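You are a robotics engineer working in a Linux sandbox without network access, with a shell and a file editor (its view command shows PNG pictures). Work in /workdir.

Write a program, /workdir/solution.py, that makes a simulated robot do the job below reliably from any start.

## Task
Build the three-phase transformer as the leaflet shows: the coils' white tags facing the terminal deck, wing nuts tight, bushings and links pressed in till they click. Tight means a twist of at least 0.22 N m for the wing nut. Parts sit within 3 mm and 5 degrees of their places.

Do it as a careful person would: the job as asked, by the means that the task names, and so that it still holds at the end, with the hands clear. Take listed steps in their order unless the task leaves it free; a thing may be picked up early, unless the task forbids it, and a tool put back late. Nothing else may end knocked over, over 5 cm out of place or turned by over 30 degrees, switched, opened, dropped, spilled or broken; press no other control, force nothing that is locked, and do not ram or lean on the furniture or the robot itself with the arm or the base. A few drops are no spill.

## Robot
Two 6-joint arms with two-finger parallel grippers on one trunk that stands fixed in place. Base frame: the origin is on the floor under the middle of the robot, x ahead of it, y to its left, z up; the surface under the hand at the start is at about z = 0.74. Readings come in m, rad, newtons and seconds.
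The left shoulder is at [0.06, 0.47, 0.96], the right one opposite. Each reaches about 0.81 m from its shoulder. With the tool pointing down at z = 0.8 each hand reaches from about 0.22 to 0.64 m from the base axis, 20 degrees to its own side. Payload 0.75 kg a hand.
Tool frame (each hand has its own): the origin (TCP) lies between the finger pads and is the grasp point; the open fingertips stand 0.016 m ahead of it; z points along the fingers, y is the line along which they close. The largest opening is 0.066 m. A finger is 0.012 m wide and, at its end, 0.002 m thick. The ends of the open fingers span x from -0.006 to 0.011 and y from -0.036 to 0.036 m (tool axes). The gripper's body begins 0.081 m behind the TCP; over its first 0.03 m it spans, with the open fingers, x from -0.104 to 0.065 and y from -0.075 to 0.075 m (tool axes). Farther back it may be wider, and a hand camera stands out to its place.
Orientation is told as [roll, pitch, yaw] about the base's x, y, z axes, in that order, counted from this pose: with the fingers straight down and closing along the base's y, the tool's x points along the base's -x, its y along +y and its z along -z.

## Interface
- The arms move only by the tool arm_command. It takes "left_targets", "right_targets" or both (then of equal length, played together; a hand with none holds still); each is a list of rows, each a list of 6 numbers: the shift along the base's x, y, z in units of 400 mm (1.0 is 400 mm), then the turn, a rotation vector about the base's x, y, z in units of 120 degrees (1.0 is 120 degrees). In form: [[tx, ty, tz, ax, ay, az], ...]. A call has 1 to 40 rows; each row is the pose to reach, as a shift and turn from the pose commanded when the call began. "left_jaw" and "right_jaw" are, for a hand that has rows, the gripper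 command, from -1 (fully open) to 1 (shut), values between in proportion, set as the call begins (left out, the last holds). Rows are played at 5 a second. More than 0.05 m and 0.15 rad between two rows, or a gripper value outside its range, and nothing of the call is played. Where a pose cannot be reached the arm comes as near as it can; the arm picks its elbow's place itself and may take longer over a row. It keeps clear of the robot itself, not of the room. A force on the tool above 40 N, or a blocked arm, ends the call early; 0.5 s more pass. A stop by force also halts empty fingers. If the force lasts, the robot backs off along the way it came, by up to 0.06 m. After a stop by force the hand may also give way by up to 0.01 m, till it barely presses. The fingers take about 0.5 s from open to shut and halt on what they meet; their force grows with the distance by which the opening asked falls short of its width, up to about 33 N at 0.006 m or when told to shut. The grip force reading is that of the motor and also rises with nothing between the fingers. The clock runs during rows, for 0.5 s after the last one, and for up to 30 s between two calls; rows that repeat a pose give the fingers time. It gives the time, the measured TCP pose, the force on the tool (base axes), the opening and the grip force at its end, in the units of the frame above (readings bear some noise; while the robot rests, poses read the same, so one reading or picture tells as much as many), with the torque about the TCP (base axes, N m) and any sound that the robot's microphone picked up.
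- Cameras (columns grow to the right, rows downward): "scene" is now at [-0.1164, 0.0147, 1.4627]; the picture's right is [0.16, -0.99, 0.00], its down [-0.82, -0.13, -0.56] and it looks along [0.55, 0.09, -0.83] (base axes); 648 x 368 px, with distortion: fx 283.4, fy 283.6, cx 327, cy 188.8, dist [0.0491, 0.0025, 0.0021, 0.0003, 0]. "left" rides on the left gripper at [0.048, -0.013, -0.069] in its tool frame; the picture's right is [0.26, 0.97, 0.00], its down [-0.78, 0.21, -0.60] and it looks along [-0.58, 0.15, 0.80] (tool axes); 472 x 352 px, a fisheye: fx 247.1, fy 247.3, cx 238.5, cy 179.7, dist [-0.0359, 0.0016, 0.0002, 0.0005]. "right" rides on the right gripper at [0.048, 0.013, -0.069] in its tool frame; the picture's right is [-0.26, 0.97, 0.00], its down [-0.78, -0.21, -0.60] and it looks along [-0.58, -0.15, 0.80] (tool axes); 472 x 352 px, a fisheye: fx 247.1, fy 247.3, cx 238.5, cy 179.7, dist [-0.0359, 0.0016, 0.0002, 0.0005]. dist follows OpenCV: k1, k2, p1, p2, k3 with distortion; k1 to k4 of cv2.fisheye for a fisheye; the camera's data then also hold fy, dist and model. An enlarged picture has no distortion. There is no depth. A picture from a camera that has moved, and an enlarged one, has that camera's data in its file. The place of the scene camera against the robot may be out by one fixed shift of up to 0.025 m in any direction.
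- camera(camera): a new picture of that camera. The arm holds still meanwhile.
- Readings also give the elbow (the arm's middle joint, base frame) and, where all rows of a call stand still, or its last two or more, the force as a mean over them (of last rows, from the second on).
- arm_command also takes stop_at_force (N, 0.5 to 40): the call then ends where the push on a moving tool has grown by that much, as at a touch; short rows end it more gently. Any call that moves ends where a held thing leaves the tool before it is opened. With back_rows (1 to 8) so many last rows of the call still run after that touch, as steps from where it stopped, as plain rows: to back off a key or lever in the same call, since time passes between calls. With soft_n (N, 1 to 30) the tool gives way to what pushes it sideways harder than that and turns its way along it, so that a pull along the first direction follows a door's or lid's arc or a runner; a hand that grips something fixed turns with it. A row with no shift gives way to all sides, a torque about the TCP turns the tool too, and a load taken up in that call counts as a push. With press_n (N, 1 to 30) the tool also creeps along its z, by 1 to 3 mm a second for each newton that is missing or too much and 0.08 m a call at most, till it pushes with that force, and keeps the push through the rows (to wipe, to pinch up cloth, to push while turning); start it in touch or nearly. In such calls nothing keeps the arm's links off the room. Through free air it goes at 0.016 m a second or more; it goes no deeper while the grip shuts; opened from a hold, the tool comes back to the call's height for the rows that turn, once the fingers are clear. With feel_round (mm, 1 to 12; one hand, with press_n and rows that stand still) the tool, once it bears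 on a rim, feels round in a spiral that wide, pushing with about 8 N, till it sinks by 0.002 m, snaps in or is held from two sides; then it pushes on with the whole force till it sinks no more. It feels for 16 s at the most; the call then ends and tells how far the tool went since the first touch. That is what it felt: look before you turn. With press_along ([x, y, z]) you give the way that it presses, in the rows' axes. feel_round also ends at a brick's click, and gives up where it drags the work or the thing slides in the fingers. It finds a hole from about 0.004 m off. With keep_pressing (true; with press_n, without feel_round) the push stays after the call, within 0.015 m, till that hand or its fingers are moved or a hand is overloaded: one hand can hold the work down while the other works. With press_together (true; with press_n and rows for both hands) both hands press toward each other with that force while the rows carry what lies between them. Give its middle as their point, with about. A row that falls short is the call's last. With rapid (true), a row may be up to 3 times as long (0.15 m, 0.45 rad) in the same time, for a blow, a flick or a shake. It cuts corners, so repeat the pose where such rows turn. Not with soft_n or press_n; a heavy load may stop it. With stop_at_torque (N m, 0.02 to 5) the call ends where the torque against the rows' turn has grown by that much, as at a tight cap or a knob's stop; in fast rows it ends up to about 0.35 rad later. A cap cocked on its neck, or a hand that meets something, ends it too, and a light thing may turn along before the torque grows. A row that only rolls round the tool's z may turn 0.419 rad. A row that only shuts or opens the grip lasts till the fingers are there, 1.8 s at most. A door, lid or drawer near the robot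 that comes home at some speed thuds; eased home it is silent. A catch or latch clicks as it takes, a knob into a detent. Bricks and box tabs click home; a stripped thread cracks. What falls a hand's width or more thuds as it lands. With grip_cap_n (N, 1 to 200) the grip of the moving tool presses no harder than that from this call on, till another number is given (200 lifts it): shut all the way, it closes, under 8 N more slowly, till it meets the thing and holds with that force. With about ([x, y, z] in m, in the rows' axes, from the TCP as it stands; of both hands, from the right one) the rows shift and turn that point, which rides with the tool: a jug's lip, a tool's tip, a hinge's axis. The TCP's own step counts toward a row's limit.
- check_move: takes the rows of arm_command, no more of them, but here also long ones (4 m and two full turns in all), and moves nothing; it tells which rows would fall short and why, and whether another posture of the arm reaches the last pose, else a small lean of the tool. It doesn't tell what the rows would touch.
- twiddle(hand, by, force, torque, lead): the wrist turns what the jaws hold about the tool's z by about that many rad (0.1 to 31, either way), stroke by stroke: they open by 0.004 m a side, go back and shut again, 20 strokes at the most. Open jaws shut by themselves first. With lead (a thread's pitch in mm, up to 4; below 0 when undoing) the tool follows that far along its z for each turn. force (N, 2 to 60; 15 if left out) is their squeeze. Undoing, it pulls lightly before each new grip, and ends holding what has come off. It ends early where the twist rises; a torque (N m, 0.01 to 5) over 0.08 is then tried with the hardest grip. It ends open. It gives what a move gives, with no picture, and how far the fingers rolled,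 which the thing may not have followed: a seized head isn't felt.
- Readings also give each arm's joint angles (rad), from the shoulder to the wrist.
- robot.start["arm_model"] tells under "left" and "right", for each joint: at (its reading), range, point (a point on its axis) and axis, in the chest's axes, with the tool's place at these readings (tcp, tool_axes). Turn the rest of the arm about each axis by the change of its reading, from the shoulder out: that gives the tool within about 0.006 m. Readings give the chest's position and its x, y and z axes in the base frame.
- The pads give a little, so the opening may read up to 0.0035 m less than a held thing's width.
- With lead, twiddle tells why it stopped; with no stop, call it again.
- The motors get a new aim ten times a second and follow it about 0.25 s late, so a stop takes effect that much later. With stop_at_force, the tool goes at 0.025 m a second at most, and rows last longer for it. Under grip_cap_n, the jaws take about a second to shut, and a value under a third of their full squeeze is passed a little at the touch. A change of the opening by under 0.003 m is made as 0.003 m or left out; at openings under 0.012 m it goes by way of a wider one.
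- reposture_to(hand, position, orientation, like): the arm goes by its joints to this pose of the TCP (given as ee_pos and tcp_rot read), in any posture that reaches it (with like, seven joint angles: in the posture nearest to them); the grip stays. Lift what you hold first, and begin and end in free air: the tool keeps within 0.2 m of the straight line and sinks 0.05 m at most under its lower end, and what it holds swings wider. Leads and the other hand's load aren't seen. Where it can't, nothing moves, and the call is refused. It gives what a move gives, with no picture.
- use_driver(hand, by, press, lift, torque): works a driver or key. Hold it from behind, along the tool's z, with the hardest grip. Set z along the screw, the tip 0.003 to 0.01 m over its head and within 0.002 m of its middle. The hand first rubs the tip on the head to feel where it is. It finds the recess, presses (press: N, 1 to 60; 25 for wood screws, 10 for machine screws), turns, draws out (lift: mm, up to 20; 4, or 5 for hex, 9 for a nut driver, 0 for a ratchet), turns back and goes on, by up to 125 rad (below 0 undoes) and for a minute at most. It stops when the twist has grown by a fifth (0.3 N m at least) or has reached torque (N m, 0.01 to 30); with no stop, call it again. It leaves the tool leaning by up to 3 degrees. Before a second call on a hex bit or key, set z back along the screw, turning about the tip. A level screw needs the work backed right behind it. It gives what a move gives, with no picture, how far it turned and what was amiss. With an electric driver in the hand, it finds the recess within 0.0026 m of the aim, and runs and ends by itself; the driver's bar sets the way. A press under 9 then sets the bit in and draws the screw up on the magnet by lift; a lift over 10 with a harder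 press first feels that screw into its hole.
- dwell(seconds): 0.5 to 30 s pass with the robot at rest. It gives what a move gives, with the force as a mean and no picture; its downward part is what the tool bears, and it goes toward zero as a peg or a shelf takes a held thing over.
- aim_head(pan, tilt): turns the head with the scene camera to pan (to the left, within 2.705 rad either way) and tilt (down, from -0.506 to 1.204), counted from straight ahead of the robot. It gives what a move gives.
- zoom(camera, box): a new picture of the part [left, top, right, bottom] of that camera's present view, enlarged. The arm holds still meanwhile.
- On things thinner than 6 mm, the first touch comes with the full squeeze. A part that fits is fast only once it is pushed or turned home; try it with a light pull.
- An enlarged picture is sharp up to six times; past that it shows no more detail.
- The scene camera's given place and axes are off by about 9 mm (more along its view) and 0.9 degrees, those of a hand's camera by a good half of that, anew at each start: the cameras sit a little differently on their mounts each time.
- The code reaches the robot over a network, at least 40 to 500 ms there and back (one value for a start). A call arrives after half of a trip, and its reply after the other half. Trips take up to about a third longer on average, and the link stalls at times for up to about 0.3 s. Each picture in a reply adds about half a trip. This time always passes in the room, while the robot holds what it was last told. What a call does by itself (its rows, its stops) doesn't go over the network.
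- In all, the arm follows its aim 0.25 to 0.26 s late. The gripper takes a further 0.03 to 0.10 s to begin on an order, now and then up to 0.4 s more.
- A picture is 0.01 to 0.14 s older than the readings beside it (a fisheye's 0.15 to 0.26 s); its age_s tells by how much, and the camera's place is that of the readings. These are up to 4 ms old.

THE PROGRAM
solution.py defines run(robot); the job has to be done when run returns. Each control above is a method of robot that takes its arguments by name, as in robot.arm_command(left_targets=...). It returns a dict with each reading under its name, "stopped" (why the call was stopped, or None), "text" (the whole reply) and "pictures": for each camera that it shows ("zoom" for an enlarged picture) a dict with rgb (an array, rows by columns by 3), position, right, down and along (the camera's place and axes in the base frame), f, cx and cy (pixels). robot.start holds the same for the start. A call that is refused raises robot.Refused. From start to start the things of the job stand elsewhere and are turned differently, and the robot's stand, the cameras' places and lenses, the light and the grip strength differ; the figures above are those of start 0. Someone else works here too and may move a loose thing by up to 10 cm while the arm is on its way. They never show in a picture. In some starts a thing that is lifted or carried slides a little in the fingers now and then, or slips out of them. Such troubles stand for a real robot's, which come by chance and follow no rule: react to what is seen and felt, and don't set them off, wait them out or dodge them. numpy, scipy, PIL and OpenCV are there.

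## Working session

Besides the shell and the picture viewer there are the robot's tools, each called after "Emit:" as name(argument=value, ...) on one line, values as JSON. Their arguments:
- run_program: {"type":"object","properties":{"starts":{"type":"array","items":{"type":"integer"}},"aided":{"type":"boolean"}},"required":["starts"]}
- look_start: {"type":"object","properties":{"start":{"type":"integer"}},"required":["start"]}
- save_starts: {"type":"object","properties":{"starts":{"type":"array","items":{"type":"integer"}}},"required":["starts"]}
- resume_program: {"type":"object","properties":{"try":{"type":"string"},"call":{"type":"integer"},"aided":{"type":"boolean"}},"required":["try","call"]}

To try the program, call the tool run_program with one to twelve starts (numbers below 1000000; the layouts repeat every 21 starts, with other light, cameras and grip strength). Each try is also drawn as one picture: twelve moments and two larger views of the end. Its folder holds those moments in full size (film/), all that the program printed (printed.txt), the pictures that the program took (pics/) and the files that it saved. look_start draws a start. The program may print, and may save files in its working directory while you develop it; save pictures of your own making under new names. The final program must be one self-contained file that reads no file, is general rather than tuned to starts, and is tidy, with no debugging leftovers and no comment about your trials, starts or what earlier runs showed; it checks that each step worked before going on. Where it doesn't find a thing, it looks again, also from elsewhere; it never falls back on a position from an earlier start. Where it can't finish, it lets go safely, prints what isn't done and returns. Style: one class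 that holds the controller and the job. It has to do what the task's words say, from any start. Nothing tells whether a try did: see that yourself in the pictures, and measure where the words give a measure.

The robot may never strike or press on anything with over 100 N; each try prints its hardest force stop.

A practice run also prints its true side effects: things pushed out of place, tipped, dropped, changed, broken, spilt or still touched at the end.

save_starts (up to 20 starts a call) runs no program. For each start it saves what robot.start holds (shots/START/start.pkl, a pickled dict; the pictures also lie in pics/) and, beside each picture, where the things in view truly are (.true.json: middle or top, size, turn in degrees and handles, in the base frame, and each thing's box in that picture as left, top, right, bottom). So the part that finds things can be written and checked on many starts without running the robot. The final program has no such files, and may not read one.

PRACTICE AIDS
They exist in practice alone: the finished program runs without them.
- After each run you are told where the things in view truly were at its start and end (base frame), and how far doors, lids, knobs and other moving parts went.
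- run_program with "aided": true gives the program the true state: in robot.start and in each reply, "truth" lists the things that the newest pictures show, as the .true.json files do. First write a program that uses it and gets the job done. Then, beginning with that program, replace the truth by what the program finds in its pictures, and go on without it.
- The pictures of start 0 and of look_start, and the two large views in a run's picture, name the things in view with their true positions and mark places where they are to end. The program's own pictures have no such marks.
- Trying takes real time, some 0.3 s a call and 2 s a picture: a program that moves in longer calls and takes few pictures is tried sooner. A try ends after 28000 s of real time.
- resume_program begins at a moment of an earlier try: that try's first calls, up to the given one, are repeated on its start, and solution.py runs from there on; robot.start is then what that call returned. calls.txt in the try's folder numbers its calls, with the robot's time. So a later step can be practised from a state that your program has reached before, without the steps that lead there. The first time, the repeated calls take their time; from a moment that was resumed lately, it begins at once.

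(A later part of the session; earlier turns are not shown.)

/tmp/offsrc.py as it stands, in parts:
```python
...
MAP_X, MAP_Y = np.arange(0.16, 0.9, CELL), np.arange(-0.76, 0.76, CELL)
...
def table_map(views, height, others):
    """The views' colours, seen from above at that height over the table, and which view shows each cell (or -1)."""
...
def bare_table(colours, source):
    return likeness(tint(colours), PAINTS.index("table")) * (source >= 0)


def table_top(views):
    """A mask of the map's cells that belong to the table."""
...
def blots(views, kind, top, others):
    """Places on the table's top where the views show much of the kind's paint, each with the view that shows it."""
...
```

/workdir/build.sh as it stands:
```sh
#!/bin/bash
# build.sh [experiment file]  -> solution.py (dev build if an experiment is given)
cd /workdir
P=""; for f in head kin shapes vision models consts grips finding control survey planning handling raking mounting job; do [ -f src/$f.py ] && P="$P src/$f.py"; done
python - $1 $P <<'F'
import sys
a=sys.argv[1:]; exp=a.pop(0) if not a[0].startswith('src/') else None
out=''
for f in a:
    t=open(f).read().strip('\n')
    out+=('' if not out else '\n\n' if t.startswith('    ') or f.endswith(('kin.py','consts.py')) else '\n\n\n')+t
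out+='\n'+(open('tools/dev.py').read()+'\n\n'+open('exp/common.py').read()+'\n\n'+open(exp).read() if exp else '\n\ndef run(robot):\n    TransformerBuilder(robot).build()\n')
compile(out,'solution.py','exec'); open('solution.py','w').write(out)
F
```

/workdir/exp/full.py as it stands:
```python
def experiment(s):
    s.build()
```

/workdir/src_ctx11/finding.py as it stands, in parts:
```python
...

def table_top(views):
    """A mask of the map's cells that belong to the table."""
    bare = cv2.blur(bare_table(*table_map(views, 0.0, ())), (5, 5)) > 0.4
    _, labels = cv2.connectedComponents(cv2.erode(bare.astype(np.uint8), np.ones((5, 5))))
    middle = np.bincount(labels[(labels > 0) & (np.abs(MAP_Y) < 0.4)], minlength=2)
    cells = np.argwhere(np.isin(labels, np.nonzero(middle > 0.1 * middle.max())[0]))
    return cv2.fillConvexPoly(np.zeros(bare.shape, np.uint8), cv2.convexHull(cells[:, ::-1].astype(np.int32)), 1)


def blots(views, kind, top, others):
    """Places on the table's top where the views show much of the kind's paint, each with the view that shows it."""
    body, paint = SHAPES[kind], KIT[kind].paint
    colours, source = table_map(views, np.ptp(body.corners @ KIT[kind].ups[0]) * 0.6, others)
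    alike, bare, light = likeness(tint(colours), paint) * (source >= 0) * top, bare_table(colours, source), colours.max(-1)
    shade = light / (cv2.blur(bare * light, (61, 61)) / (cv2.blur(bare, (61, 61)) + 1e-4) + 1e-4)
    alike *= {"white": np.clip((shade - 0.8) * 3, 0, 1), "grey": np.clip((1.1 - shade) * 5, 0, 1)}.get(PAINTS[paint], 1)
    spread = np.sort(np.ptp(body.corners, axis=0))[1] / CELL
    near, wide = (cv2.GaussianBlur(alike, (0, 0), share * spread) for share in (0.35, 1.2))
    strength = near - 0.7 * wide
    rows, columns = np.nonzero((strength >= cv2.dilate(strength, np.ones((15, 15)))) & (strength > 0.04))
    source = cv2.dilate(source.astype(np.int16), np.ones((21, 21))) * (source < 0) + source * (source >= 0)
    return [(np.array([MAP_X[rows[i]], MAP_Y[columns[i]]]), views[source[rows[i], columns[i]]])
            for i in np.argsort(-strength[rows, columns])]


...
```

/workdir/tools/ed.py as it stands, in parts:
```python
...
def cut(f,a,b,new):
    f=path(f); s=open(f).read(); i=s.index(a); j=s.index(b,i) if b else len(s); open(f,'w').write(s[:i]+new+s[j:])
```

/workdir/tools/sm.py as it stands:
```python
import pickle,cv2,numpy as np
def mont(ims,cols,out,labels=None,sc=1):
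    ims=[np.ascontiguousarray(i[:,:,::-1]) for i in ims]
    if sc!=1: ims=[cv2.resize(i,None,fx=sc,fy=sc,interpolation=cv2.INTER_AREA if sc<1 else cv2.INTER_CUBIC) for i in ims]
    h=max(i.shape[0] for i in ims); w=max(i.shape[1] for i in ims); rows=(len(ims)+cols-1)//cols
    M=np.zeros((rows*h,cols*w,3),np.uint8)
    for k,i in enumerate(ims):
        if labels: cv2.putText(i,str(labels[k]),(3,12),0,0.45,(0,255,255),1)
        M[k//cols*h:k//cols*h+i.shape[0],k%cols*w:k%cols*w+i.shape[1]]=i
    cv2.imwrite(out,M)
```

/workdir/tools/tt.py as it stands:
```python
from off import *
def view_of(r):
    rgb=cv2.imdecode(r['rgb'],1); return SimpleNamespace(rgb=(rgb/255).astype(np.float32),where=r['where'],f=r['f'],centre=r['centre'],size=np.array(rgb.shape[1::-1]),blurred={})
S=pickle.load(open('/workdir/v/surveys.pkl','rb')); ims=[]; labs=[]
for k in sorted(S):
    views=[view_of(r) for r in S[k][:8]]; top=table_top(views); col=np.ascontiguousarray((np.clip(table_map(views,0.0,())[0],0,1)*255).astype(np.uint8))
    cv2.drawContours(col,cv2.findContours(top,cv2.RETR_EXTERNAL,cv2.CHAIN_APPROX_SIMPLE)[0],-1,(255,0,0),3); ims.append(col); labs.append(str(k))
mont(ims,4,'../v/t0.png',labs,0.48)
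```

```bash
cd /workdir && cat src/models.py src/vision.py
```

```text
# ---------------------------------------------------------------- the kit and the gripper

TABLE = 0.74
PITCH = 68.0
LIMB_FOOT, LIMB_TOP, STUD_TOP = 34.0, 112.0, 142.5
DECK, PIN_X, PIN_TOP, SOCKET_X, SOCKET_TOP = 22.0, -64.2, 35.2, -98.2, 31.5


def base_shape():
    pieces = [box((-119, 35), (-119, 119), (0, 12.4), "grey", seen=False),
              box((-114.8, -44.4), (-97.5, 97.5), (12.4, DECK), "brown", step=4),
              box((-12.7, 12.7), (-82, 82), (12, LIMB_FOOT - 1), "grey", seen=False)]
    for s in (-1, 1):
        pieces += [box(sorted((s * 12.5, s * 21.4)), (-97.7, 97.7), (12.4, LIMB_FOOT), "maroon", step=4),
                   rod(3, (LIMB_TOP, STUD_TOP), "steel", (0, s * PITCH), 0.8, 2)]
        pieces += [box((x - 6, x + 6), (s * 109 - 6, s * 109 + 6), (12, 16.5), "grey", seen=False) for x in (25, -109)]
        pieces += [rod(10.85, (DECK, SOCKET_TOP), "blue", (SOCKET_X, s * y), 1.5, 2.5) for y in (22, 46.1)]
    for y, paint in ((PITCH, "yellow"), (0, "green"), (-PITCH, "red")):
        pieces += [rod(12.75, (LIMB_FOOT - 1, LIMB_TOP), "grey", (0, y), 1.5),
                   rod(2.5, (DECK, PIN_TOP), "brass", (PIN_X, y), 1.2, 2),
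                   box((-104.9, -90.8), (y - 8, y + 8), (DECK, DECK + 0.3), paint, step=2.5)]
    return shape(*pieces)


def tube(bore, radius, height, paint, lead, bands=()):
    wall = [(radius - 0.7, 0), (radius, 0.7), (radius, height - 0.7), (radius - 0.7, height)]
    stripes = [(radius, z, p) for low, high in bands for z, p in ((low, "copper"), (high, paint))]
    mouth = [(bore, lead), (bore + lead, 0)]
    before, after = mouth + wall[:2], wall[2:] + [(bore + lead, height), (bore, height - lead)] + mouth
    return lathe([(r, z, paint) for r, z in before] + stripes + [(r, z, paint) for r, z in after],
                 solids=[(bore, wall)], step=2.5)


def outer_coil(paint):
    return shape(tube(20.5, 29, 56, paint, 2, [(4, 13.8), (42.2, 52)]),
                 box((22.4, 30.1), (-7.1, 7.1), (11.8, 56.4), "white", step=1.2))


def nut_shape():
    boss = [(7.2, 0), (8, 0.8), (8, 11.4), (7.2, 12.2)]
    wing = [(5, 1.6), (14, 5), (18, 11), (18, 19), (15, 22), (10, 21), (5, 9.9)]
    return shape(lathe([(r, z, "brass") for r, z in [(0, 0)] + boss + [(0, 12.2)]], solids=[(0, boss)], step=1.2),
                 *[hull([(s * x, y, z) for x, z in wing for y in (-2, 2)], "brass", step=1.2) for s in (-1, 1)])


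def bushing_shape():
    foot = [(10.7, 0), (11.7, 1), (11.7, 13), (10.7, 14)]
    sheds = [[(8, z - 2), (12.8, z - 0.3), (12.8, z + 0.3), (8, z + 3)] for z in (16, 25.7, 35.6)]
    profile = [(r, z, "brass") for r, z in [(0, 0)] + foot[:3]]
    profile += [(r, z, "white") for r, z in foot[3:] + sum(sheds, [])[1:] + [(8, 42.8)]]
    profile += [(r, z, "brass") for r, z in [(5.9, 42.8), (5.9, 46.9), (2.9, 46.9), (2.9, 53), (0, 53)]]
    stretches = [foot, [(8, 14), (8, 42.8)], [(5.9, 42.8), (5.9, 46.9)], [(2.9, 46.9), (2.9, 53)]] + sheds
    return shape(lathe(profile, solids=[(0, s) for s in stretches], step=1.5))


def link_shape():
    pin = [(1.1, -8.0), (1.9, -6.4), (1.9, 0)]
    return shape(box((-18, 18), (-7.1, 7.1), (0, 26.2), "blue", 1.0, step=2),
                 *[lathe([(r, z, "brass") for r, z in [(0, -8.3)] + pin], (x, 0), 0.8, [(0, pin)]) for x in (-12, 12)])


def yoke_shape():
    return shape(box((-81, 81), (-12, 12), (0, 21), "grey", sharp=True),
                 *[box((x - 6.5, x + 6.5), (-6.5, 6.5), (20.9, 21.1), "white", step=2) for x in (-PITCH, PITCH)])


def rest_shape():
    return shape(box((-52, 52), (-23, 23), (0, 4.5), "tan"),
                 *[box((x - 9, x + 9), (-14, 14), (4.5, 22), "tan", step=6) for x in (-27, 27)])


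def finger_pieces(opening):
    tip = [(-2.5, 0, 16), (7.5, 0, 16), (-2.5, 1.67, 16), (7.5, 1.67, 16)]
    waist = [(-15.2, 3.44, -20), (17.5, 3.44, -20), (-15.2, 18, -20), (14.4, 18, -20)]
    root = [(x, y, z) for x, z in ((-26, -50), (24, -40), (-26, -81), (22, -81)) for y in (7, 31)]
    pieces = []
    for s in (-1, 1):
        end, rest = (np.array(c) * [1, s, 1] + [0, s * opening / MM / 2, 0] for c in (tip + waist, waist + root))
        pieces += [hull(end, "dark", step=1.5), hull(rest, "dark", seen=False)]
        pieces[-2].edges = pieces[-2].edges[pieces[-2].edges[:, 2] > -0.019]
    return pieces


def palm_pieces(hand):
    side = SIDE[hand]
    blocks = [((-20, 26), (-75, 75), (-111, -81)), ((-22, 26), (-18, 18), (-150, -111)),
              ((-104, -58), (-22, 22), (-128, -84)), ((-60, -20), (-14, 14), (-140, -108)),
              ((26, 50), (side * 8 - 7, side * 8 + 7), (-98, -80)), ((45, 65), (side * 15 - 9, side * 15 + 9), (-90, -70)),
              ((-24, 24), (-30, 30), (-220, -150))]
    return [box(*b, "dark", seen=False) for b in blocks]


@cache
def fingers_shape(millimetres):
    return shape(*finger_pieces(millimetres * MM))


@cache
def gripper_skin(hand, millimetres):
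    """Points on the gripper at that opening, and the room that each should keep from other things."""
    pieces = finger_pieces(millimetres * MM)
    groups = [(pieces[::2], 0.003, 0.001), (pieces[1::2], 0.007, 0.003), (palm_pieces(hand), 0.011, 0.005)]
    points = [skin([s for p in group for s in p.solids], spacing) for group, spacing, _ in groups]
    return np.vstack(points), np.concatenate([np.full(len(p), g[2]) for p, g in zip(points, groups)])


BASE = base_shape()
SHAPES = {"ring": shape(tube(13.55, 28, 11, "tan", 0.9)),
          "inner": shape(tube(13.4, 19.5, 64, "white", 2.3, [(4.5, 59.5)])),
          "yellow": outer_coil("yellow"), "green": outer_coil("green"), "red": outer_coil("red"),
          "yoke": yoke_shape(), "nut": nut_shape(), "bushing": bushing_shape(), "link": link_shape(),
          "rest": rest_shape()}
PLATFORM = (shape(box((-300, 170), (-700, 700), (700, 840), "dark", seen=False)), pose())
LEAFLET = shape(hull([(x, y, z) for x, z in ((125, 0), (255, 280), (320, 280), (320, 0)) for y in (-220, 220)], "white",
                     seen=False))
CLUTTER = shape(box((150, 800), (-700, 700), (700, 810), "dark", seen=False))
# ---------------------------------------------------------------- matching shapes to pictures

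TABLE_COLOUR = np.array([0.72, 0.88, 1.10])
# For each paint: its tint, how far that scatters, and the share of it that gloss may leave.
TINTS = {"grey": (-0.01, -0.09, 0.1, 0.3), "steel": (0.0, -0.04, 0.12, 0.3), "white": (0.02, 0.02, 0.1, 0.0),
         "brown": (0.37, 0.3, 0.12, 0.55), "maroon": (0.63, 0.31, 0.15, 0.55), "blue": (-0.26, -0.57, 0.09, 0.8),
         "brass": (0.21, 0.5, 0.12, 0.55), "tan": (0.15, 0.33, 0.09, 0.6), "copper": (0.48, 0.5, 0.12, 0.55),
         "yellow": (0.2, 0.66, 0.12, 0.55), "green": (-0.64, 0.06, 0.14, 0.55), "red": (0.71, 0.31, 0.13, 0.55),
         "dark": (0.04, 0.02, 0.14, 0.55), "table": (-0.13, -0.25, 0.05, 0.75)}
TINT_TABLE = np.array([TINTS[p] for p in PAINTS], np.float32)


def tint(rgb):
    top = rgb.max(-1) + 0.04
    return np.stack([(rgb[..., 0] - rgb[..., 1]) / top, ((rgb[..., 0] + rgb[..., 1]) / 2 - rgb[..., 2]) / top], -1)


def likeness(tints, paint):
    """How well tints fit a paint, from 0 to 1."""
    wanted, spread = TINT_TABLE[paint, :2], TINT_TABLE[paint, 2]
    share = np.clip((tints * wanted).sum(-1) / ((wanted ** 2).sum(-1) + 1e-6), TINT_TABLE[paint, 3], 1.25)
    return np.exp(-0.5 * ((tints - share[..., None] * wanted) ** 2).sum(-1) / spread ** 2)


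def camera_pose(picture):
    left, _, right = np.linalg.svd(np.array([picture["right"], picture["down"], picture["along"]]).T)
    return pose(picture["position"], left @ right)


def frame_box(lens, where, points):
    """The box round these points in the whole picture of a camera with this lens and pose."""
    local = apply(inverse(where), points)
    local[:, 2] = np.maximum(local[:, 2], 0.2 * np.linalg.norm(local, axis=1))
    matrix = np.array([[lens["f"], 0, lens["cx"]], [0, lens["fy"], lens["cy"]], [0, 0, 1]])
    mapping = cv2.fisheye.projectPoints if lens["model"] == "fisheye" else cv2.projectPoints
    pixels = mapping(local[None], np.zeros(3), np.zeros(3), matrix, np.array(lens["dist"], float))[0].reshape(-1, 2)
    size = np.array(lens["rgb"].shape[1::-1])
    return np.r_[np.clip(pixels.min(0), 0, size - 40), np.clip(pixels.max(0), 40, size)]


def table_gains(rgb):
    """Colour gains that give the table its usual colour."""
    pixels = rgb.reshape(-1, 3) + 1.0
    red, green, blue = pixels.T
    table = pixels[(blue > red * 1.1) & (blue < red * 2.1) & (green > red * 1.02) & (green < blue)]
    if len(table) < 500:
        return np.ones(3)
    gains = TABLE_COLOUR / np.median(table / table.mean(1, keepdims=True), 0)
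    return gains / gains.mean()


def make_view(picture, where, gains):
    rgb = (picture["rgb"] / 255.0 * gains).astype(np.float32)
    return SimpleNamespace(rgb=rgb, where=where, f=picture["f"], centre=np.array([picture["cx"], picture["cy"]]) - 0.5,
                           size=np.array(rgb.shape[1::-1]), blurred={})


def smoothed(view, sigma):
    if sigma not in view.blurred:
        view.blurred[sigma] = cv2.GaussianBlur(view.rgb, (0, 0), sigma)
    return view.blurred[sigma]


def project(view, points):
    local = apply(inverse(view.where), points)
    depth = np.maximum(local[..., 2:], 1e-3)
    return local[..., :2] / depth * view.f + view.centre, depth[..., 0]


def sample(image, pixels):
    return cv2.remap(image, np.ascontiguousarray(pixels, np.float32), None, cv2.INTER_LINEAR,
                     borderMode=cv2.BORDER_REPLICATE)


def outline(view, body, where, others=(), most=500):
    """The body's edge points that this view shows, with their normals in the picture, pointing off the paint."""
    rows, eye = body.edges, apply(inverse(where), view.where[:3, 3])
    sight = unit(eye - rows[:, :3])
    first, second = (sight * rows[:, 6:9]).sum(1), (sight * rows[:, 9:12]).sum(1)
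    crease = (rows[:, 17] > 0) & (np.minimum(first, second) > 0.08)
    index = np.nonzero(((first > 0) != (second > 0)) | crease)[0]
    points = apply(where, rows[index, :3])
    pixels, depth = project(view, points)
    inside = (depth > 0.015) & (pixels > 3).all(1) & (pixels < view.size - 4).all(1)
    index, points = index[inside], points[inside]
    for blocker, place, grow in [(body, where, -0.0002)] + list(others):
        free = ~hidden(view.where[:3, 3], points, blocker, place, grow)
        index, points = index[free], points[free]
    if len(index) > most:
        index = index[np.linspace(0, len(index) - 1, most).astype(int)]
    rows, crease, front = rows[index], crease[index], first[index] > 0
    pixels, _ = project(view, apply(where, rows[:, :3]))
    along = unit(project(view, apply(where, rows[:, :3] + 1e-4 * rows[:, 3:6]))[0] - pixels)
    normals = np.column_stack([along[:, 1], -along[:, 0]])
    away = np.where(crease[:, None], -rows[:, 12:15], rows[:, 6:9] + rows[:, 9:12])
    normals *= np.sign(((project(view, apply(where, rows[:, :3] + 1e-4 * away))[0] - pixels) * normals).sum(1))[:, None]
    return SimpleNamespace(index=index, points=rows[:, :3], pixels=pixels, normals=normals, crease=crease,
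                           paint=np.where(front, rows[:, 15], rows[:, 16]).astype(int))


def edge_strength(inner, outer, paint, crease):
    contrast = np.linalg.norm(inner - outer, axis=-1) / (inner.max(-1) + outer.max(-1) + 0.15)
    own = likeness(tint(inner), paint)
    other = np.where(crease, 1, 1 - 0.6 * likeness(tint(outer), paint))
    return contrast / (contrast + 0.12) * (0.1 + 0.9 * own) * other


def find_edges(view, seen, reach):
    """For each outline point: how far along its normal the best edge lies, and how clear that is."""
    steps = np.arange(-reach - 3, reach + 4)
    along = np.column_stack([-seen.normals[:, 1], seen.normals[:, 0]])
    line = seen.pixels[:, None] + steps[:, None] * seen.normals[:, None]
    colours = sum(sample(smoothed(view, 0.7), line + k * along[:, None]) for k in (-1.0, 0.0, 1.0)) / 3
    slope = np.linalg.norm(colours[:, 2:] - colours[:, :-2], axis=2)[:, 1:-1]
    before, here, after = slope[:, :-2], slope[:, 1:-1], slope[:, 2:]
    strength = edge_strength(colours[:, 1:-5], colours[:, 5:-1], seen.paint[:, None], seen.crease[:, None])
    strength = strength * ((here >= before) & (here > after))
    shift = steps[3:-3] + 0.5 * (before - after) / np.minimum(before - 2 * here + after, -1e-6)
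    best = np.argmax(strength * np.exp(-0.5 * (steps[3:-3] / (0.6 * reach)) ** 2), axis=1)
    row = np.arange(len(best))
    return np.where(strength[row, best] > 0, shift[row, best], reach), strength[row, best]


def nudged(where, step, pivot):
    """The pose shifted by step[:3] and turned by step[3:] about the pivot."""
    rotation = turn(step[3:])
    return pose(pivot + step[:3] + rotation @ (where[:3, 3] - pivot), rotation @ where[:3, :3])


def offset(where, origin, pivot):
    """The step that nudges origin to where."""
    return np.r_[apply(where @ inverse(origin), pivot) - pivot, turn_of(where[:3, :3] @ origin[:3, :3].T)]


def belief(shift, angle, axes=np.eye(3)):
    """Information matrix of a pose known to so many mm and degrees along and about these axes."""
    weights = np.r_[np.broadcast_to(np.multiply(shift, MM), 3), np.broadcast_to(np.radians(angle), 3)] ** -2.0
    both = np.kron(np.eye(2), axes)
    return both @ np.diag(weights) @ both.T


def refine(views, body, start, expected, prior, others=(), reaches=(8, 6, 4, 3, 3)):
    """Fit the body's pose to the edges in the views; prior tells how firmly the expected pose is held."""
    where, pivot = start, apply(expected, body.middle)
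    result = SimpleNamespace(where=start, score=0.0, count=0, support=0.0, information=prior)
    for reach in reaches:
        slopes, misses, strengths = [], [], []
        for view in views:
            seen = outline(view, body, where, others)
            if len(seen.index) == 0:
                continue
            miss, strength = find_edges(view, seen, reach)
            points = apply(where, seen.points)
            depth = project(view, points)[1]
            across = np.column_stack([seen.normals * view.f, -(seen.normals * (seen.pixels - view.centre)).sum(1)])
            push = across @ view.where[:3, :3].T / depth[:, None]
            slopes.append(np.column_stack([push, np.cross(points - pivot, push)]))
            misses.append(miss)
            strengths.append(strength)
        if sum(map(len, misses)) < 8:
            return result
        slope, miss, strength = np.vstack(slopes), np.concatenate(misses), np.concatenate(strengths)
        strayed, step = offset(where, expected, pivot), np.zeros(6)
        for scale in (0.7 * reach, 0.4 * reach, 0.25 * reach):
            weight = np.minimum(strength / 0.4, 1) ** 2 / (1 + ((miss - slope @ step) / scale) ** 2) ** 2 * 0.5
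            information = slope.T @ (slope * weight[:, None]) + prior
            step = np.linalg.solve(information, slope.T @ (weight * miss) - prior @ strayed)
        where = nudged(where, step, pivot)
        agree = np.minimum(strength / 0.4, 1) * np.exp(-0.5 * ((miss - slope @ step) / 1.2) ** 2)
        result = SimpleNamespace(where=where, score=agree.mean(), count=len(agree), support=agree.sum(),
                                 information=information)
    return result


def slide(view, body, where, radius, others=(), cells=7):
    """Shift the body across the line of sight, by up to radius, to where its outline fits best."""
    seen = outline(view, body, where, others, most=150)
    if len(seen.index) < 8:
        return where, 0.0
    depth = np.median(project(view, apply(where, seen.points))[1])
    cell = max(1.0, round(radius * view.f / depth / cells))
    grid = np.array(list(product(np.arange(-cells, cells + 1) * cell, repeat=2)))
    image = smoothed(view, min(0.5 * cell + 0.3, 3.3))
    spots, side = seen.pixels[:, None] + grid, (0.6 * cell + 1) * seen.normals[:, None]
    strength = edge_strength(sample(image, spots - side), sample(image, spots + side), seen.paint[:, None],
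                             seen.crease[:, None]).mean(0)
    best = np.argmax(strength * (1 - 0.05 * (grid ** 2).sum(1) / (cells * cell) ** 2))
    return pose(view.where[:3, :2] @ grid[best] * depth / view.f) @ where, strength[best]
```

```bash
cd /workdir/tools && python tt.py && echo ok
```

```text
ok
```

View /workdir/v/t0.png

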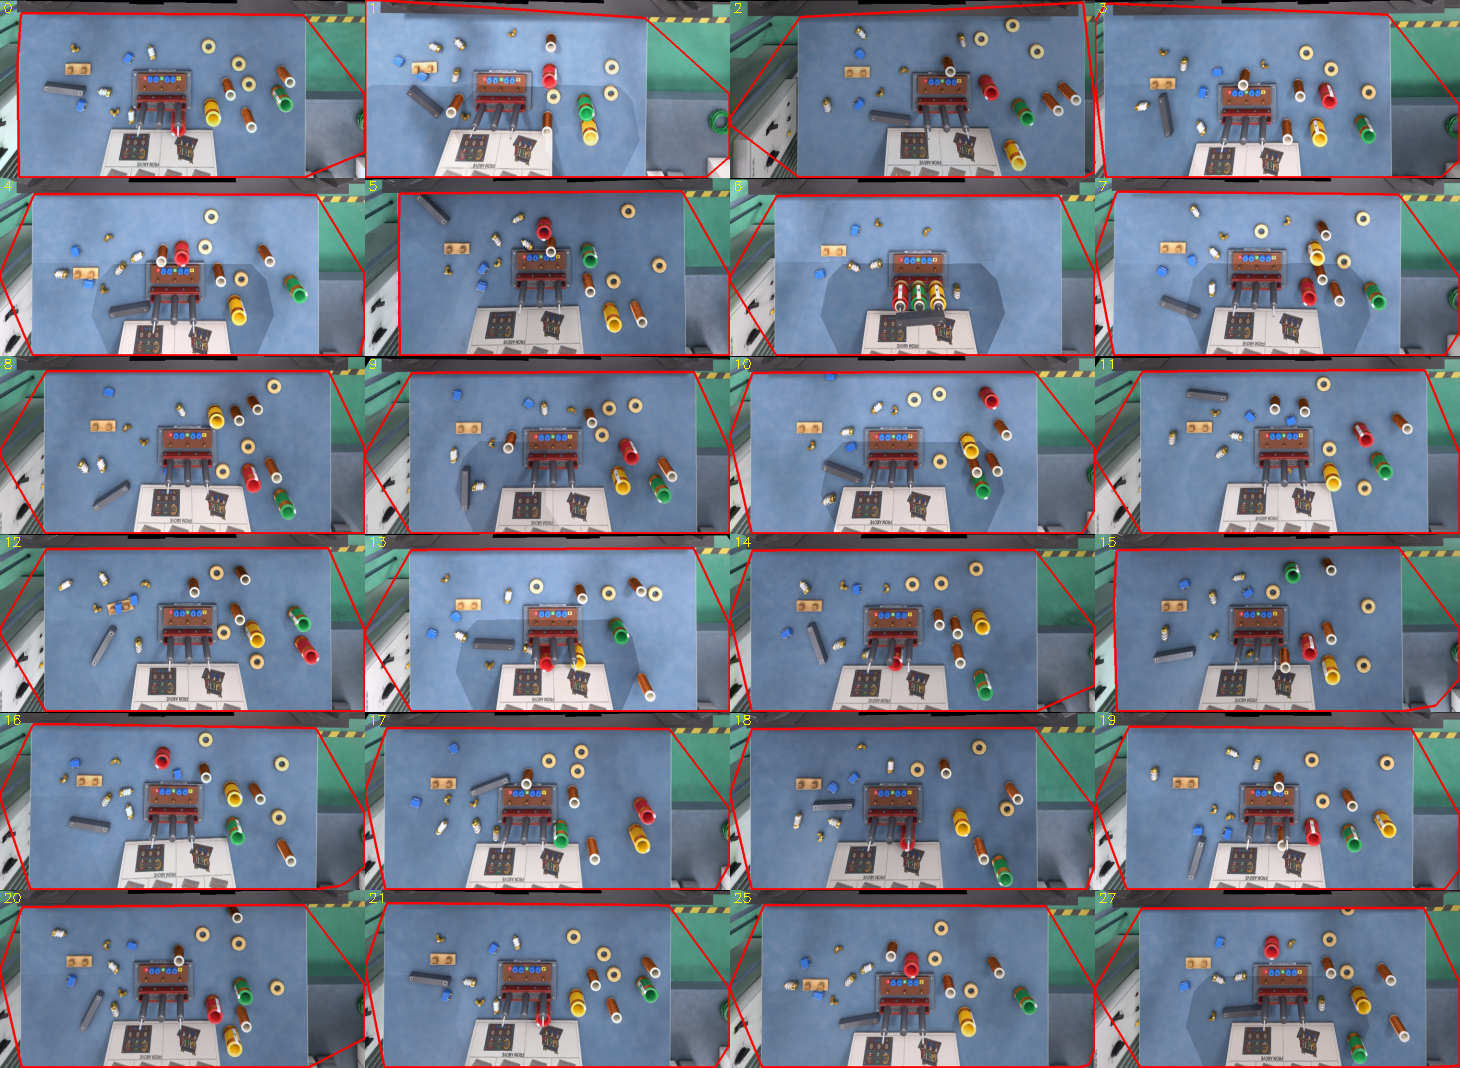

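```bash
cd /workdir/tools && cat ed.py && cat > e_.py <<'E'
from ed import *
cut('finding','def table_top(views):','def blots(','''def table_top(views):
    """A mask of the map's cells that belong to the table."""
    bare = cv2.blur(bare_table(*table_map(views, 0.0, ())), (5, 5)) > 0.4
    shares = bare[:, np.abs(MAP_Y) < 0.45].mean(1), bare[(MAP_X > 0.25) & (MAP_X < 0.45)].mean(0)
    wide = [np.convolve(share > least, np.ones(9), "same") > 4 for share, least in zip(shares, (0.15, 0.6))]
    return np.outer(*[(np.cumsum(cells) > 0) & (np.cumsum(cells[::-1])[::-1] > 0) for cells in wide]).astype(np.uint8)


''')
E
python e_.py && cd .. && ./build.sh exp/full.py && cd tools && python tt.py
```

```text
def path(f): return '/workdir/'+(f if '/' in f else 'src/'+f+('' if f.endswith('.py') else '.py'))
def sub(f,a,b):
    f=path(f); s=open(f).read(); assert s.count(a)==1,(f,a,s.count(a)); open(f,'w').write(s.replace(a,b))
def cut(f,a,b,new):
    f=path(f); s=open(f).read(); i=s.index(a); j=s.index(b,i) if b else len(s); open(f,'w').write(s[:i]+new+s[j:])
```

View /workdir/v/t0.png

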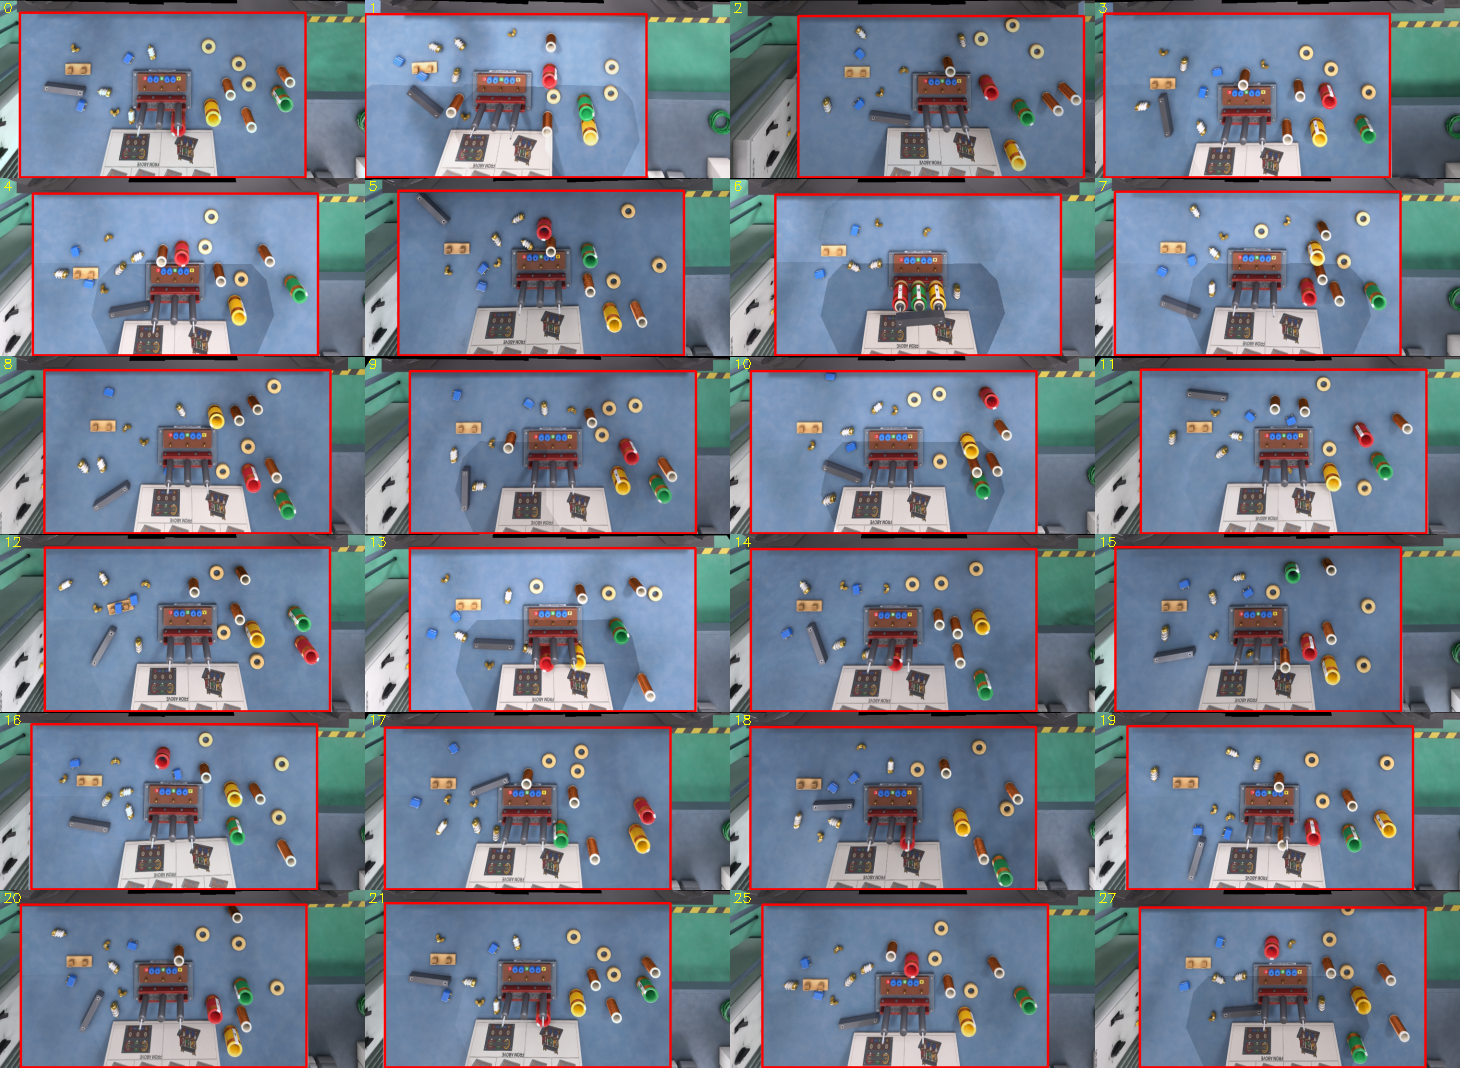

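```bash
cd /workdir; cat tools/off.py; cat tools/dev.py; ls -t tools | head -12
```

```text
"""offline planner harness: s=offline(k) gives a builder with the surveyed layout k"""
import os,sys,subprocess,pickle,time
src=''
for f in 'head kin shapes vision models consts grips finding control survey planning handling raking mounting job'.split():
    if os.path.exists(f'/workdir/src/{f}.py'): src+=open(f'/workdir/src/{f}.py').read()+'\n\n'
open('/tmp/offsrc.py','w').write(src); exec(compile(src,'/tmp/offsrc.py','exec'))
from sm import mont
np.set_printoptions(suppress=True,linewidth=170,precision=3)
def offline(k):
    st=pickle.load(open(f'/workdir/shots/{k}/start.pkl','rb')); s=TransformerBuilder(SimpleNamespace(start=st,Refused=KeyError))
    s.base,P,s.top=pickle.load(open(f'/workdir/v/lay{k}.pkl','rb')); s.fixtures=[PLATFORM,(LEAFLET,s.base)]
    s.parts=[SimpleNamespace(kind=p.kind,where=resting(p.kind,KIT[p.kind].ups[0],middle_of(p),np.arctan2(p.where[1,0],p.where[0,0])),seat=None,perch=None) for p in P]
    return s
def desc(T): return f'h{np.degrees(np.arctan2(T[1,2],T[0,2])):.0f}t{np.degrees(np.arccos(-T[2,2])):.0f}'+('F' if T[2,0]>0 else '')
def at(run,call):
    """state of a run at a call (from the last checkpoint, log and views)"""
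    import glob; d=f'/workdir/runs/{run}/'; n=max(k for k in (int(f.split('_')[-1][:-4]) for f in glob.glob(d+'ckpt_*')) if k<=call)
    s=TransformerBuilder.__new__(TransformerBuilder); vars(s).update(pickle.load(open(d+f'ckpt_{n}.pkl','rb'))); s.reserved=[]
    if n<call:
        L=pickle.load(open(d+'log.pkl','rb')); V=[v for v in pickle.load(open(d+'views.pkl','rb')) if v['n']<=call][-1]
        s.take_readings([e['reply'] for e in L[:call] if 'left_ee_pos' in e['reply']][-1])
        for a,h in zip(s.arms,V['held']):
            if h: a.held=min(s.loose(h[0]),key=lambda p:np.linalg.norm(p.where[:3,3]-s.tool(a)[:3,3])); a.grip=h[1]
    return s


# ================================================================ DEV ONLY
import pickle, time, os
np.set_printoptions(suppress=True, linewidth=200, precision=2)


_refine = refine


def refine(views, body, *a, **k):
    r = _refine(views, body, *a, **k)
    for v in views:
        if hasattr(v, 'fits') and len(v.fits) < 80:
            v.fits.append(([n for n, b in SHAPES.items() if b is body] + ['base' if body is BASE else 'x'])[0:1] + [r.where, r.score, r.support])
    return r


class Dev(TransformerBuilder):
    def __init__(s, robot):
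        s.out = open('say.txt', 'w'); s.n = 0; s.log = []; s.views = []; s.last = robot.start; s.t0 = time.time()
        if 'left_ee_pos' in robot.start: super().__init__(robot)
        else: s.robot, s.troubles, s.last = robot, (RuntimeError, robot.Refused), dict(time=0)

    def call(s, name, **k):
        r = super().call(name, **k); s.n += 1
        if 'left_ee_pos' in r: s.last = r
        if 'truth' in r: s.truth = r['truth']
        extra = [l for l in r['text'].split('\n') if not l.startswith(('left', 'right', 'time', 'chest', 'head', 'stops so far')) and name not in ('zoom', 'camera')]
        if extra or r.get('stopped'): s.say('   robot:', name, extra, r.get('stopped') or '')
        s.log.append(dict(n=s.n, name=name, args=k, motors=[a.motors for a in s.arms], reply={a: b for a, b in r.items() if a not in ('pictures', 'text', 'truth')}))
        return r

    def say(s, *a): print(f"[{s.n} v{len(s.views) - 1} {s.last['time']:.0f}s]", *a, flush=True, file=s.out)

    def glide(s, arm, goal, *a, **k):
        ok = super().glide(arm, goal, *a, **k); m = offset(s.tool(arm), goal, goal[:3, 3]) * 1000
        s.say('     glide', ok, 'err', m[:3].round(1), m[3:].round(), 'F', arm.force.round(), 'w', round(arm.opening * 1000, 1)); return ok

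    def travel(s, *a, **k):
        ok = super().travel(*a, **k)
        if not ok: s.say('  travel failed')
        return ok

    def sight_part(s, arm, part, *a):
        r = super().sight_part(arm, part, *a); m = offset(r.where, part.where, middle_of(part))
        s.say('   part', part.kind, f'{r.score:.2f}/{r.count}', (m[:3] * 1000).round(1), np.degrees(m[3:]).round(1)); return r

    def sight_load(s, arm, *a):
        g = arm.grip; ok = super().sight_load(arm, *a); m = offset(arm.grip, g, apply(g, SHAPES[arm.held.kind].middle))
        s.say('   load', ok, round(max(f[2] for f in s.views[-1]['fits']), 2), len(s.views[-1]['fits']), (m[:3] * 1000).round(1), np.degrees(m[3:]).round(1)); return ok

    def sight_seat(s, arm, place):
        b = super().sight_seat(arm, place); f = s.views[-1]['fits'][-1]; m = offset(f[1], s.base, apply(s.base @ place.where, (0, 0, place.mouth)))
        s.say('   seat', f'{f[2]:.2f}/{f[3]:.0f}', (m[:3] * 1000).round(1), np.degrees(m[3:]).round(1)); return b

    def press(s, arm, goal, forces, *a, **k):
        s.say('    press from', round(s.height(arm, goal) * 1000, 1)); s.ref = goal
        w = super().press(arm, goal, forces, *a, **k); s.say('    press', w, 'to', round(s.height(arm, goal) * 1000, 1)); return w

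    def follow(s, arm, path, press=0.0, **k):
        r = super().follow(arm, path, press=press, **k)
        if getattr(s, 'raking', None):
            goal = chain(arm.hand, path[-1])[0]; tip = apply(goal @ arm.grip, RAKE_TIP); m = offset(s.tool(arm), goal, tip) * 1000
            s.say('       rake', (apply(inverse(s.base), tip) * 1000).round(), 'err', m[:3].round(1), m[3:].round(), 'F', arm.force.round(), 'w', round(arm.opening * 1000, 1))
            if len(path) in (2, 3) and s.n % 2: s.peek(tip, 0.08); s.hand_view(arm, tip + 0.05 * CUBE)
        if press > 0.9 and k.get('rest') or len(path) == 3 and k.get('rest') == 0 and k.get('touching') and hasattr(s, 'ref') and s.n % 4 == 0:
            m = offset(s.tool(arm), s.ref, s.ref[:3, 3]) * 1000; s.say('       push', press, m[:3].round(1), m[3:].round(), 'F', arm.force.round(), 'w', round(arm.opening * 1000, 1))
        return r

    def rake(s, m):
        s.checkpoint(); s.say('  RAKE', m.part.kind, f'{m.cost:.1f}', (middle_of(m.part) * 1000).round(), desc(m.take), desc(m.take @ m.hold), (m.stroke * 1000).round()); s.raking = m
        try: super().rake(m)
        finally: s.raking = None

    def lower(s, arm):
        s.say('TROUBLE lower'); super().lower(arm)

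    def put_away(s, arm):
        s.say('  put away, strength', round(arm.strength, 1)); super().put_away(arm)

    def carry_out(s, m, place=None):
        s.checkpoint()
        if m.stroke is not None:
            s.say('MOVE', m.part.kind, m.arm.hand, 'slide', m.way, f'{m.cost:.1f}', (middle_of(m.part) * 1000).round(), desc(m.take), (m.stroke * 1000).round(), f'w{m.width*1000:.0f}'); s.ref = m.take
            return super().carry_out(m, place)
        s.say('MOVE', m.part.kind, m.arm.hand, 'rough' if m.grip is None else f'seat d{m.release.gap*1000:.0f} L{m.release.lean}' if m.release else 'relay', f'{m.cost:.1f}', (middle_of(m.part) * 1000).round(), desc(m.take), desc(m.put), (m.end[:3, 3] * 1000).round(), f'w{m.width*1000:.0f} a{m.aside*1000:.0f} M{strain(solve_arm(m.arm.hand, m.take), WEIGHTS.get(m.part.kind, 0)):.1f}/{m.arm.strength:.1f}')
        return super().carry_out(m, place)

    def set_jaws(s, arm, opening):
        super().set_jaws(arm, opening)
        if opening == 0: s.say('     shut w', round(arm.opening * 1000, 1), 'g', s.last[arm.hand + '_gripper_force'], 'T', arm.torque)

    def best_stroke(s, *a):
        s.checkpoint('nut on'); r = super().best_stroke(*a); s.say('   sweep', r[0].hand, round(np.degrees(r[1][0] - r[1][-1])), [desc(r[2][i]) for i in (0, len(r[2]) // 2, -1)]); return r

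    def sight_nut(s, arm, nut):
        ok = super().sight_nut(arm, nut); s.say('    nut', ok, round(max(f[2] for f in s.views[-1]['fits']), 2), 'yaw', round(np.degrees(np.arctan2(nut.where[1, 0], nut.where[0, 0]))) % 180, 'z', round((nut.where[2, 3] - 0.873) * 1000, 1), s.true_of('nut', middle_of(nut))); return ok

    def stroke(s, arm, tools, pivot, low):
        n = s.n; s.twists = []; r = super().stroke(arm, tools, pivot, low)
        s.say('    stroke', len(tools) * 6 - 6, 'tight', r, 'twists', np.array(list(dict.fromkeys(np.round(s.twists, 2)))), 'calls', s.n - n, 'dz', round(s.height(arm, tools[0]) * 1000, 1)); return r

    def twist(s, *a):
        t = super().twist(*a); s.twists.append(t); return t

    def true_of(s, kind, near):
        T = [t for t in getattr(s, 'truth', []) if dict(green='green outer', yellow='yellow outer', red='red outer').get(kind, kind) in t['name'] and np.linalg.norm(np.array(t['centre']) - near) < 0.03]
        return [('TRUE', [round(c * 1000) for c in t['centre']], t['yaw'], t.get('tilt')) for t in T]

    def inspect(s, place, part=None):
        ok = super().inspect(place, part); home = s.base @ place.where; p = [p for p in s.parts if p.perch is place]
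        m = offset(p[-1].where, home, middle_of(p[-1])) if p else np.zeros(6)
        s.say('INSPECT', place.kind, ok, round(max(f[2] for f in s.views[-1]['fits']), 2), (m[:3] * 1000).round(1), np.degrees(m[3:]).round(1), s.true_of(place.kind, apply(home, SHAPES[place.kind].middle))); return ok

    def look_round(s, arm, part):
        s.say('TROUBLE look round', part.kind); super().look_round(arm, part)

    def survey(s):
        super().survey(); s.say('SURVEY missing', [k for k in KIT if s.missing(k)])

    def search(s, kinds):
        n = len(s.views); super().search(kinds)
        if len(s.views) > n: s.say('SEARCH', len(s.views) - n, 'missing', [k for k in KIT if s.missing(k)])

    def recover(s, place):
        s.tries = getattr(s, 'tries', 0) + 1; super().recover(place)
        if s.tries > 3: raise RuntimeError('dev: enough tries')

    def fill(s, place):
        s.tries = 0
        if place.kind == 'nut' and s.open_seats(['yoke']): return
        try: super().fill(place)
        except RuntimeError as e:
            s.say('GAVE UP', place.kind, e)
            if any(a.held for a in s.arms): raise

    def peek(s, point, r=0.06): return s.scene_view(np.asarray(point) + r * CUBE)

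    def keep(s, view, camera):
        s.views.append(dict(n=s.n, camera=camera, rgb=cv2.imencode('.png', (np.clip(view.rgb, 0, 1) * 255).astype(np.uint8))[1], where=view.where, f=view.f, centre=view.centre,
                            base=s.base, tools=[s.tool(a) for a in s.arms], openings=[a.opening for a in s.arms], held=[(a.held.kind, a.grip) if a.held else None for a in s.arms],
                            parts=[dict(kind=p.kind, where=p.where) for p in s.parts]))
        view.fits = s.views[-1]['fits'] = []
        return view

    def scene_view(s, *a, **k): return s.keep(super().scene_view(*a, **k), 'scene')

    def hand_view(s, arm, *a, **k): return s.keep(super().hand_view(arm, *a, **k), arm.hand)

    def checkpoint(s, label=''):
        state = {k: v for k, v in vars(s).items() if k not in ('robot', 'troubles', 'log', 'views', 'last', 'out', 'n', 'truth')}
        pickle.dump(state, open(f'ckpt_{s.n}.pkl', 'wb')); label and s.say('checkpoint', label)

    def restore(s, path):
        vars(s).update(pickle.load(open('/workdir/runs/' + path, 'rb'))); s.reserved = []; s.t0 = time.time()
        if 'left_ee_pos' in s.robot.start: s.take_readings(s.robot.start)

    def finish(s):
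        pickle.dump(s.log, open('log.pkl', 'wb')); pickle.dump(s.views, open('views.pkl', 'wb')); s.say('real', round(time.time() - s.t0))


def run(robot):
    global print
    import builtins
    job = Dev(robot); plain = builtins.print

    def print(*a, **k):
        if 'file' not in k: job.say('TROUBLE', *a)
        plain(*a, **k)
    try:
        experiment(job)
    except Exception:
        import traceback; job.say('CRASH', traceback.format_exc()[-700:]); raise
    finally:
        job.finish()


def desc(T): return f'h{np.degrees(np.arctan2(T[1,2],T[0,2])):.0f}t{np.degrees(np.arccos(-T[2,2])):.0f}'+('F' if T[2,0]>0 else '')
e_.py
tt.py
t_.py
t2_.py
dev.py
off.py
chan.py
ed.py
nuts.py
ins.py
sq.sh
fc.py
```

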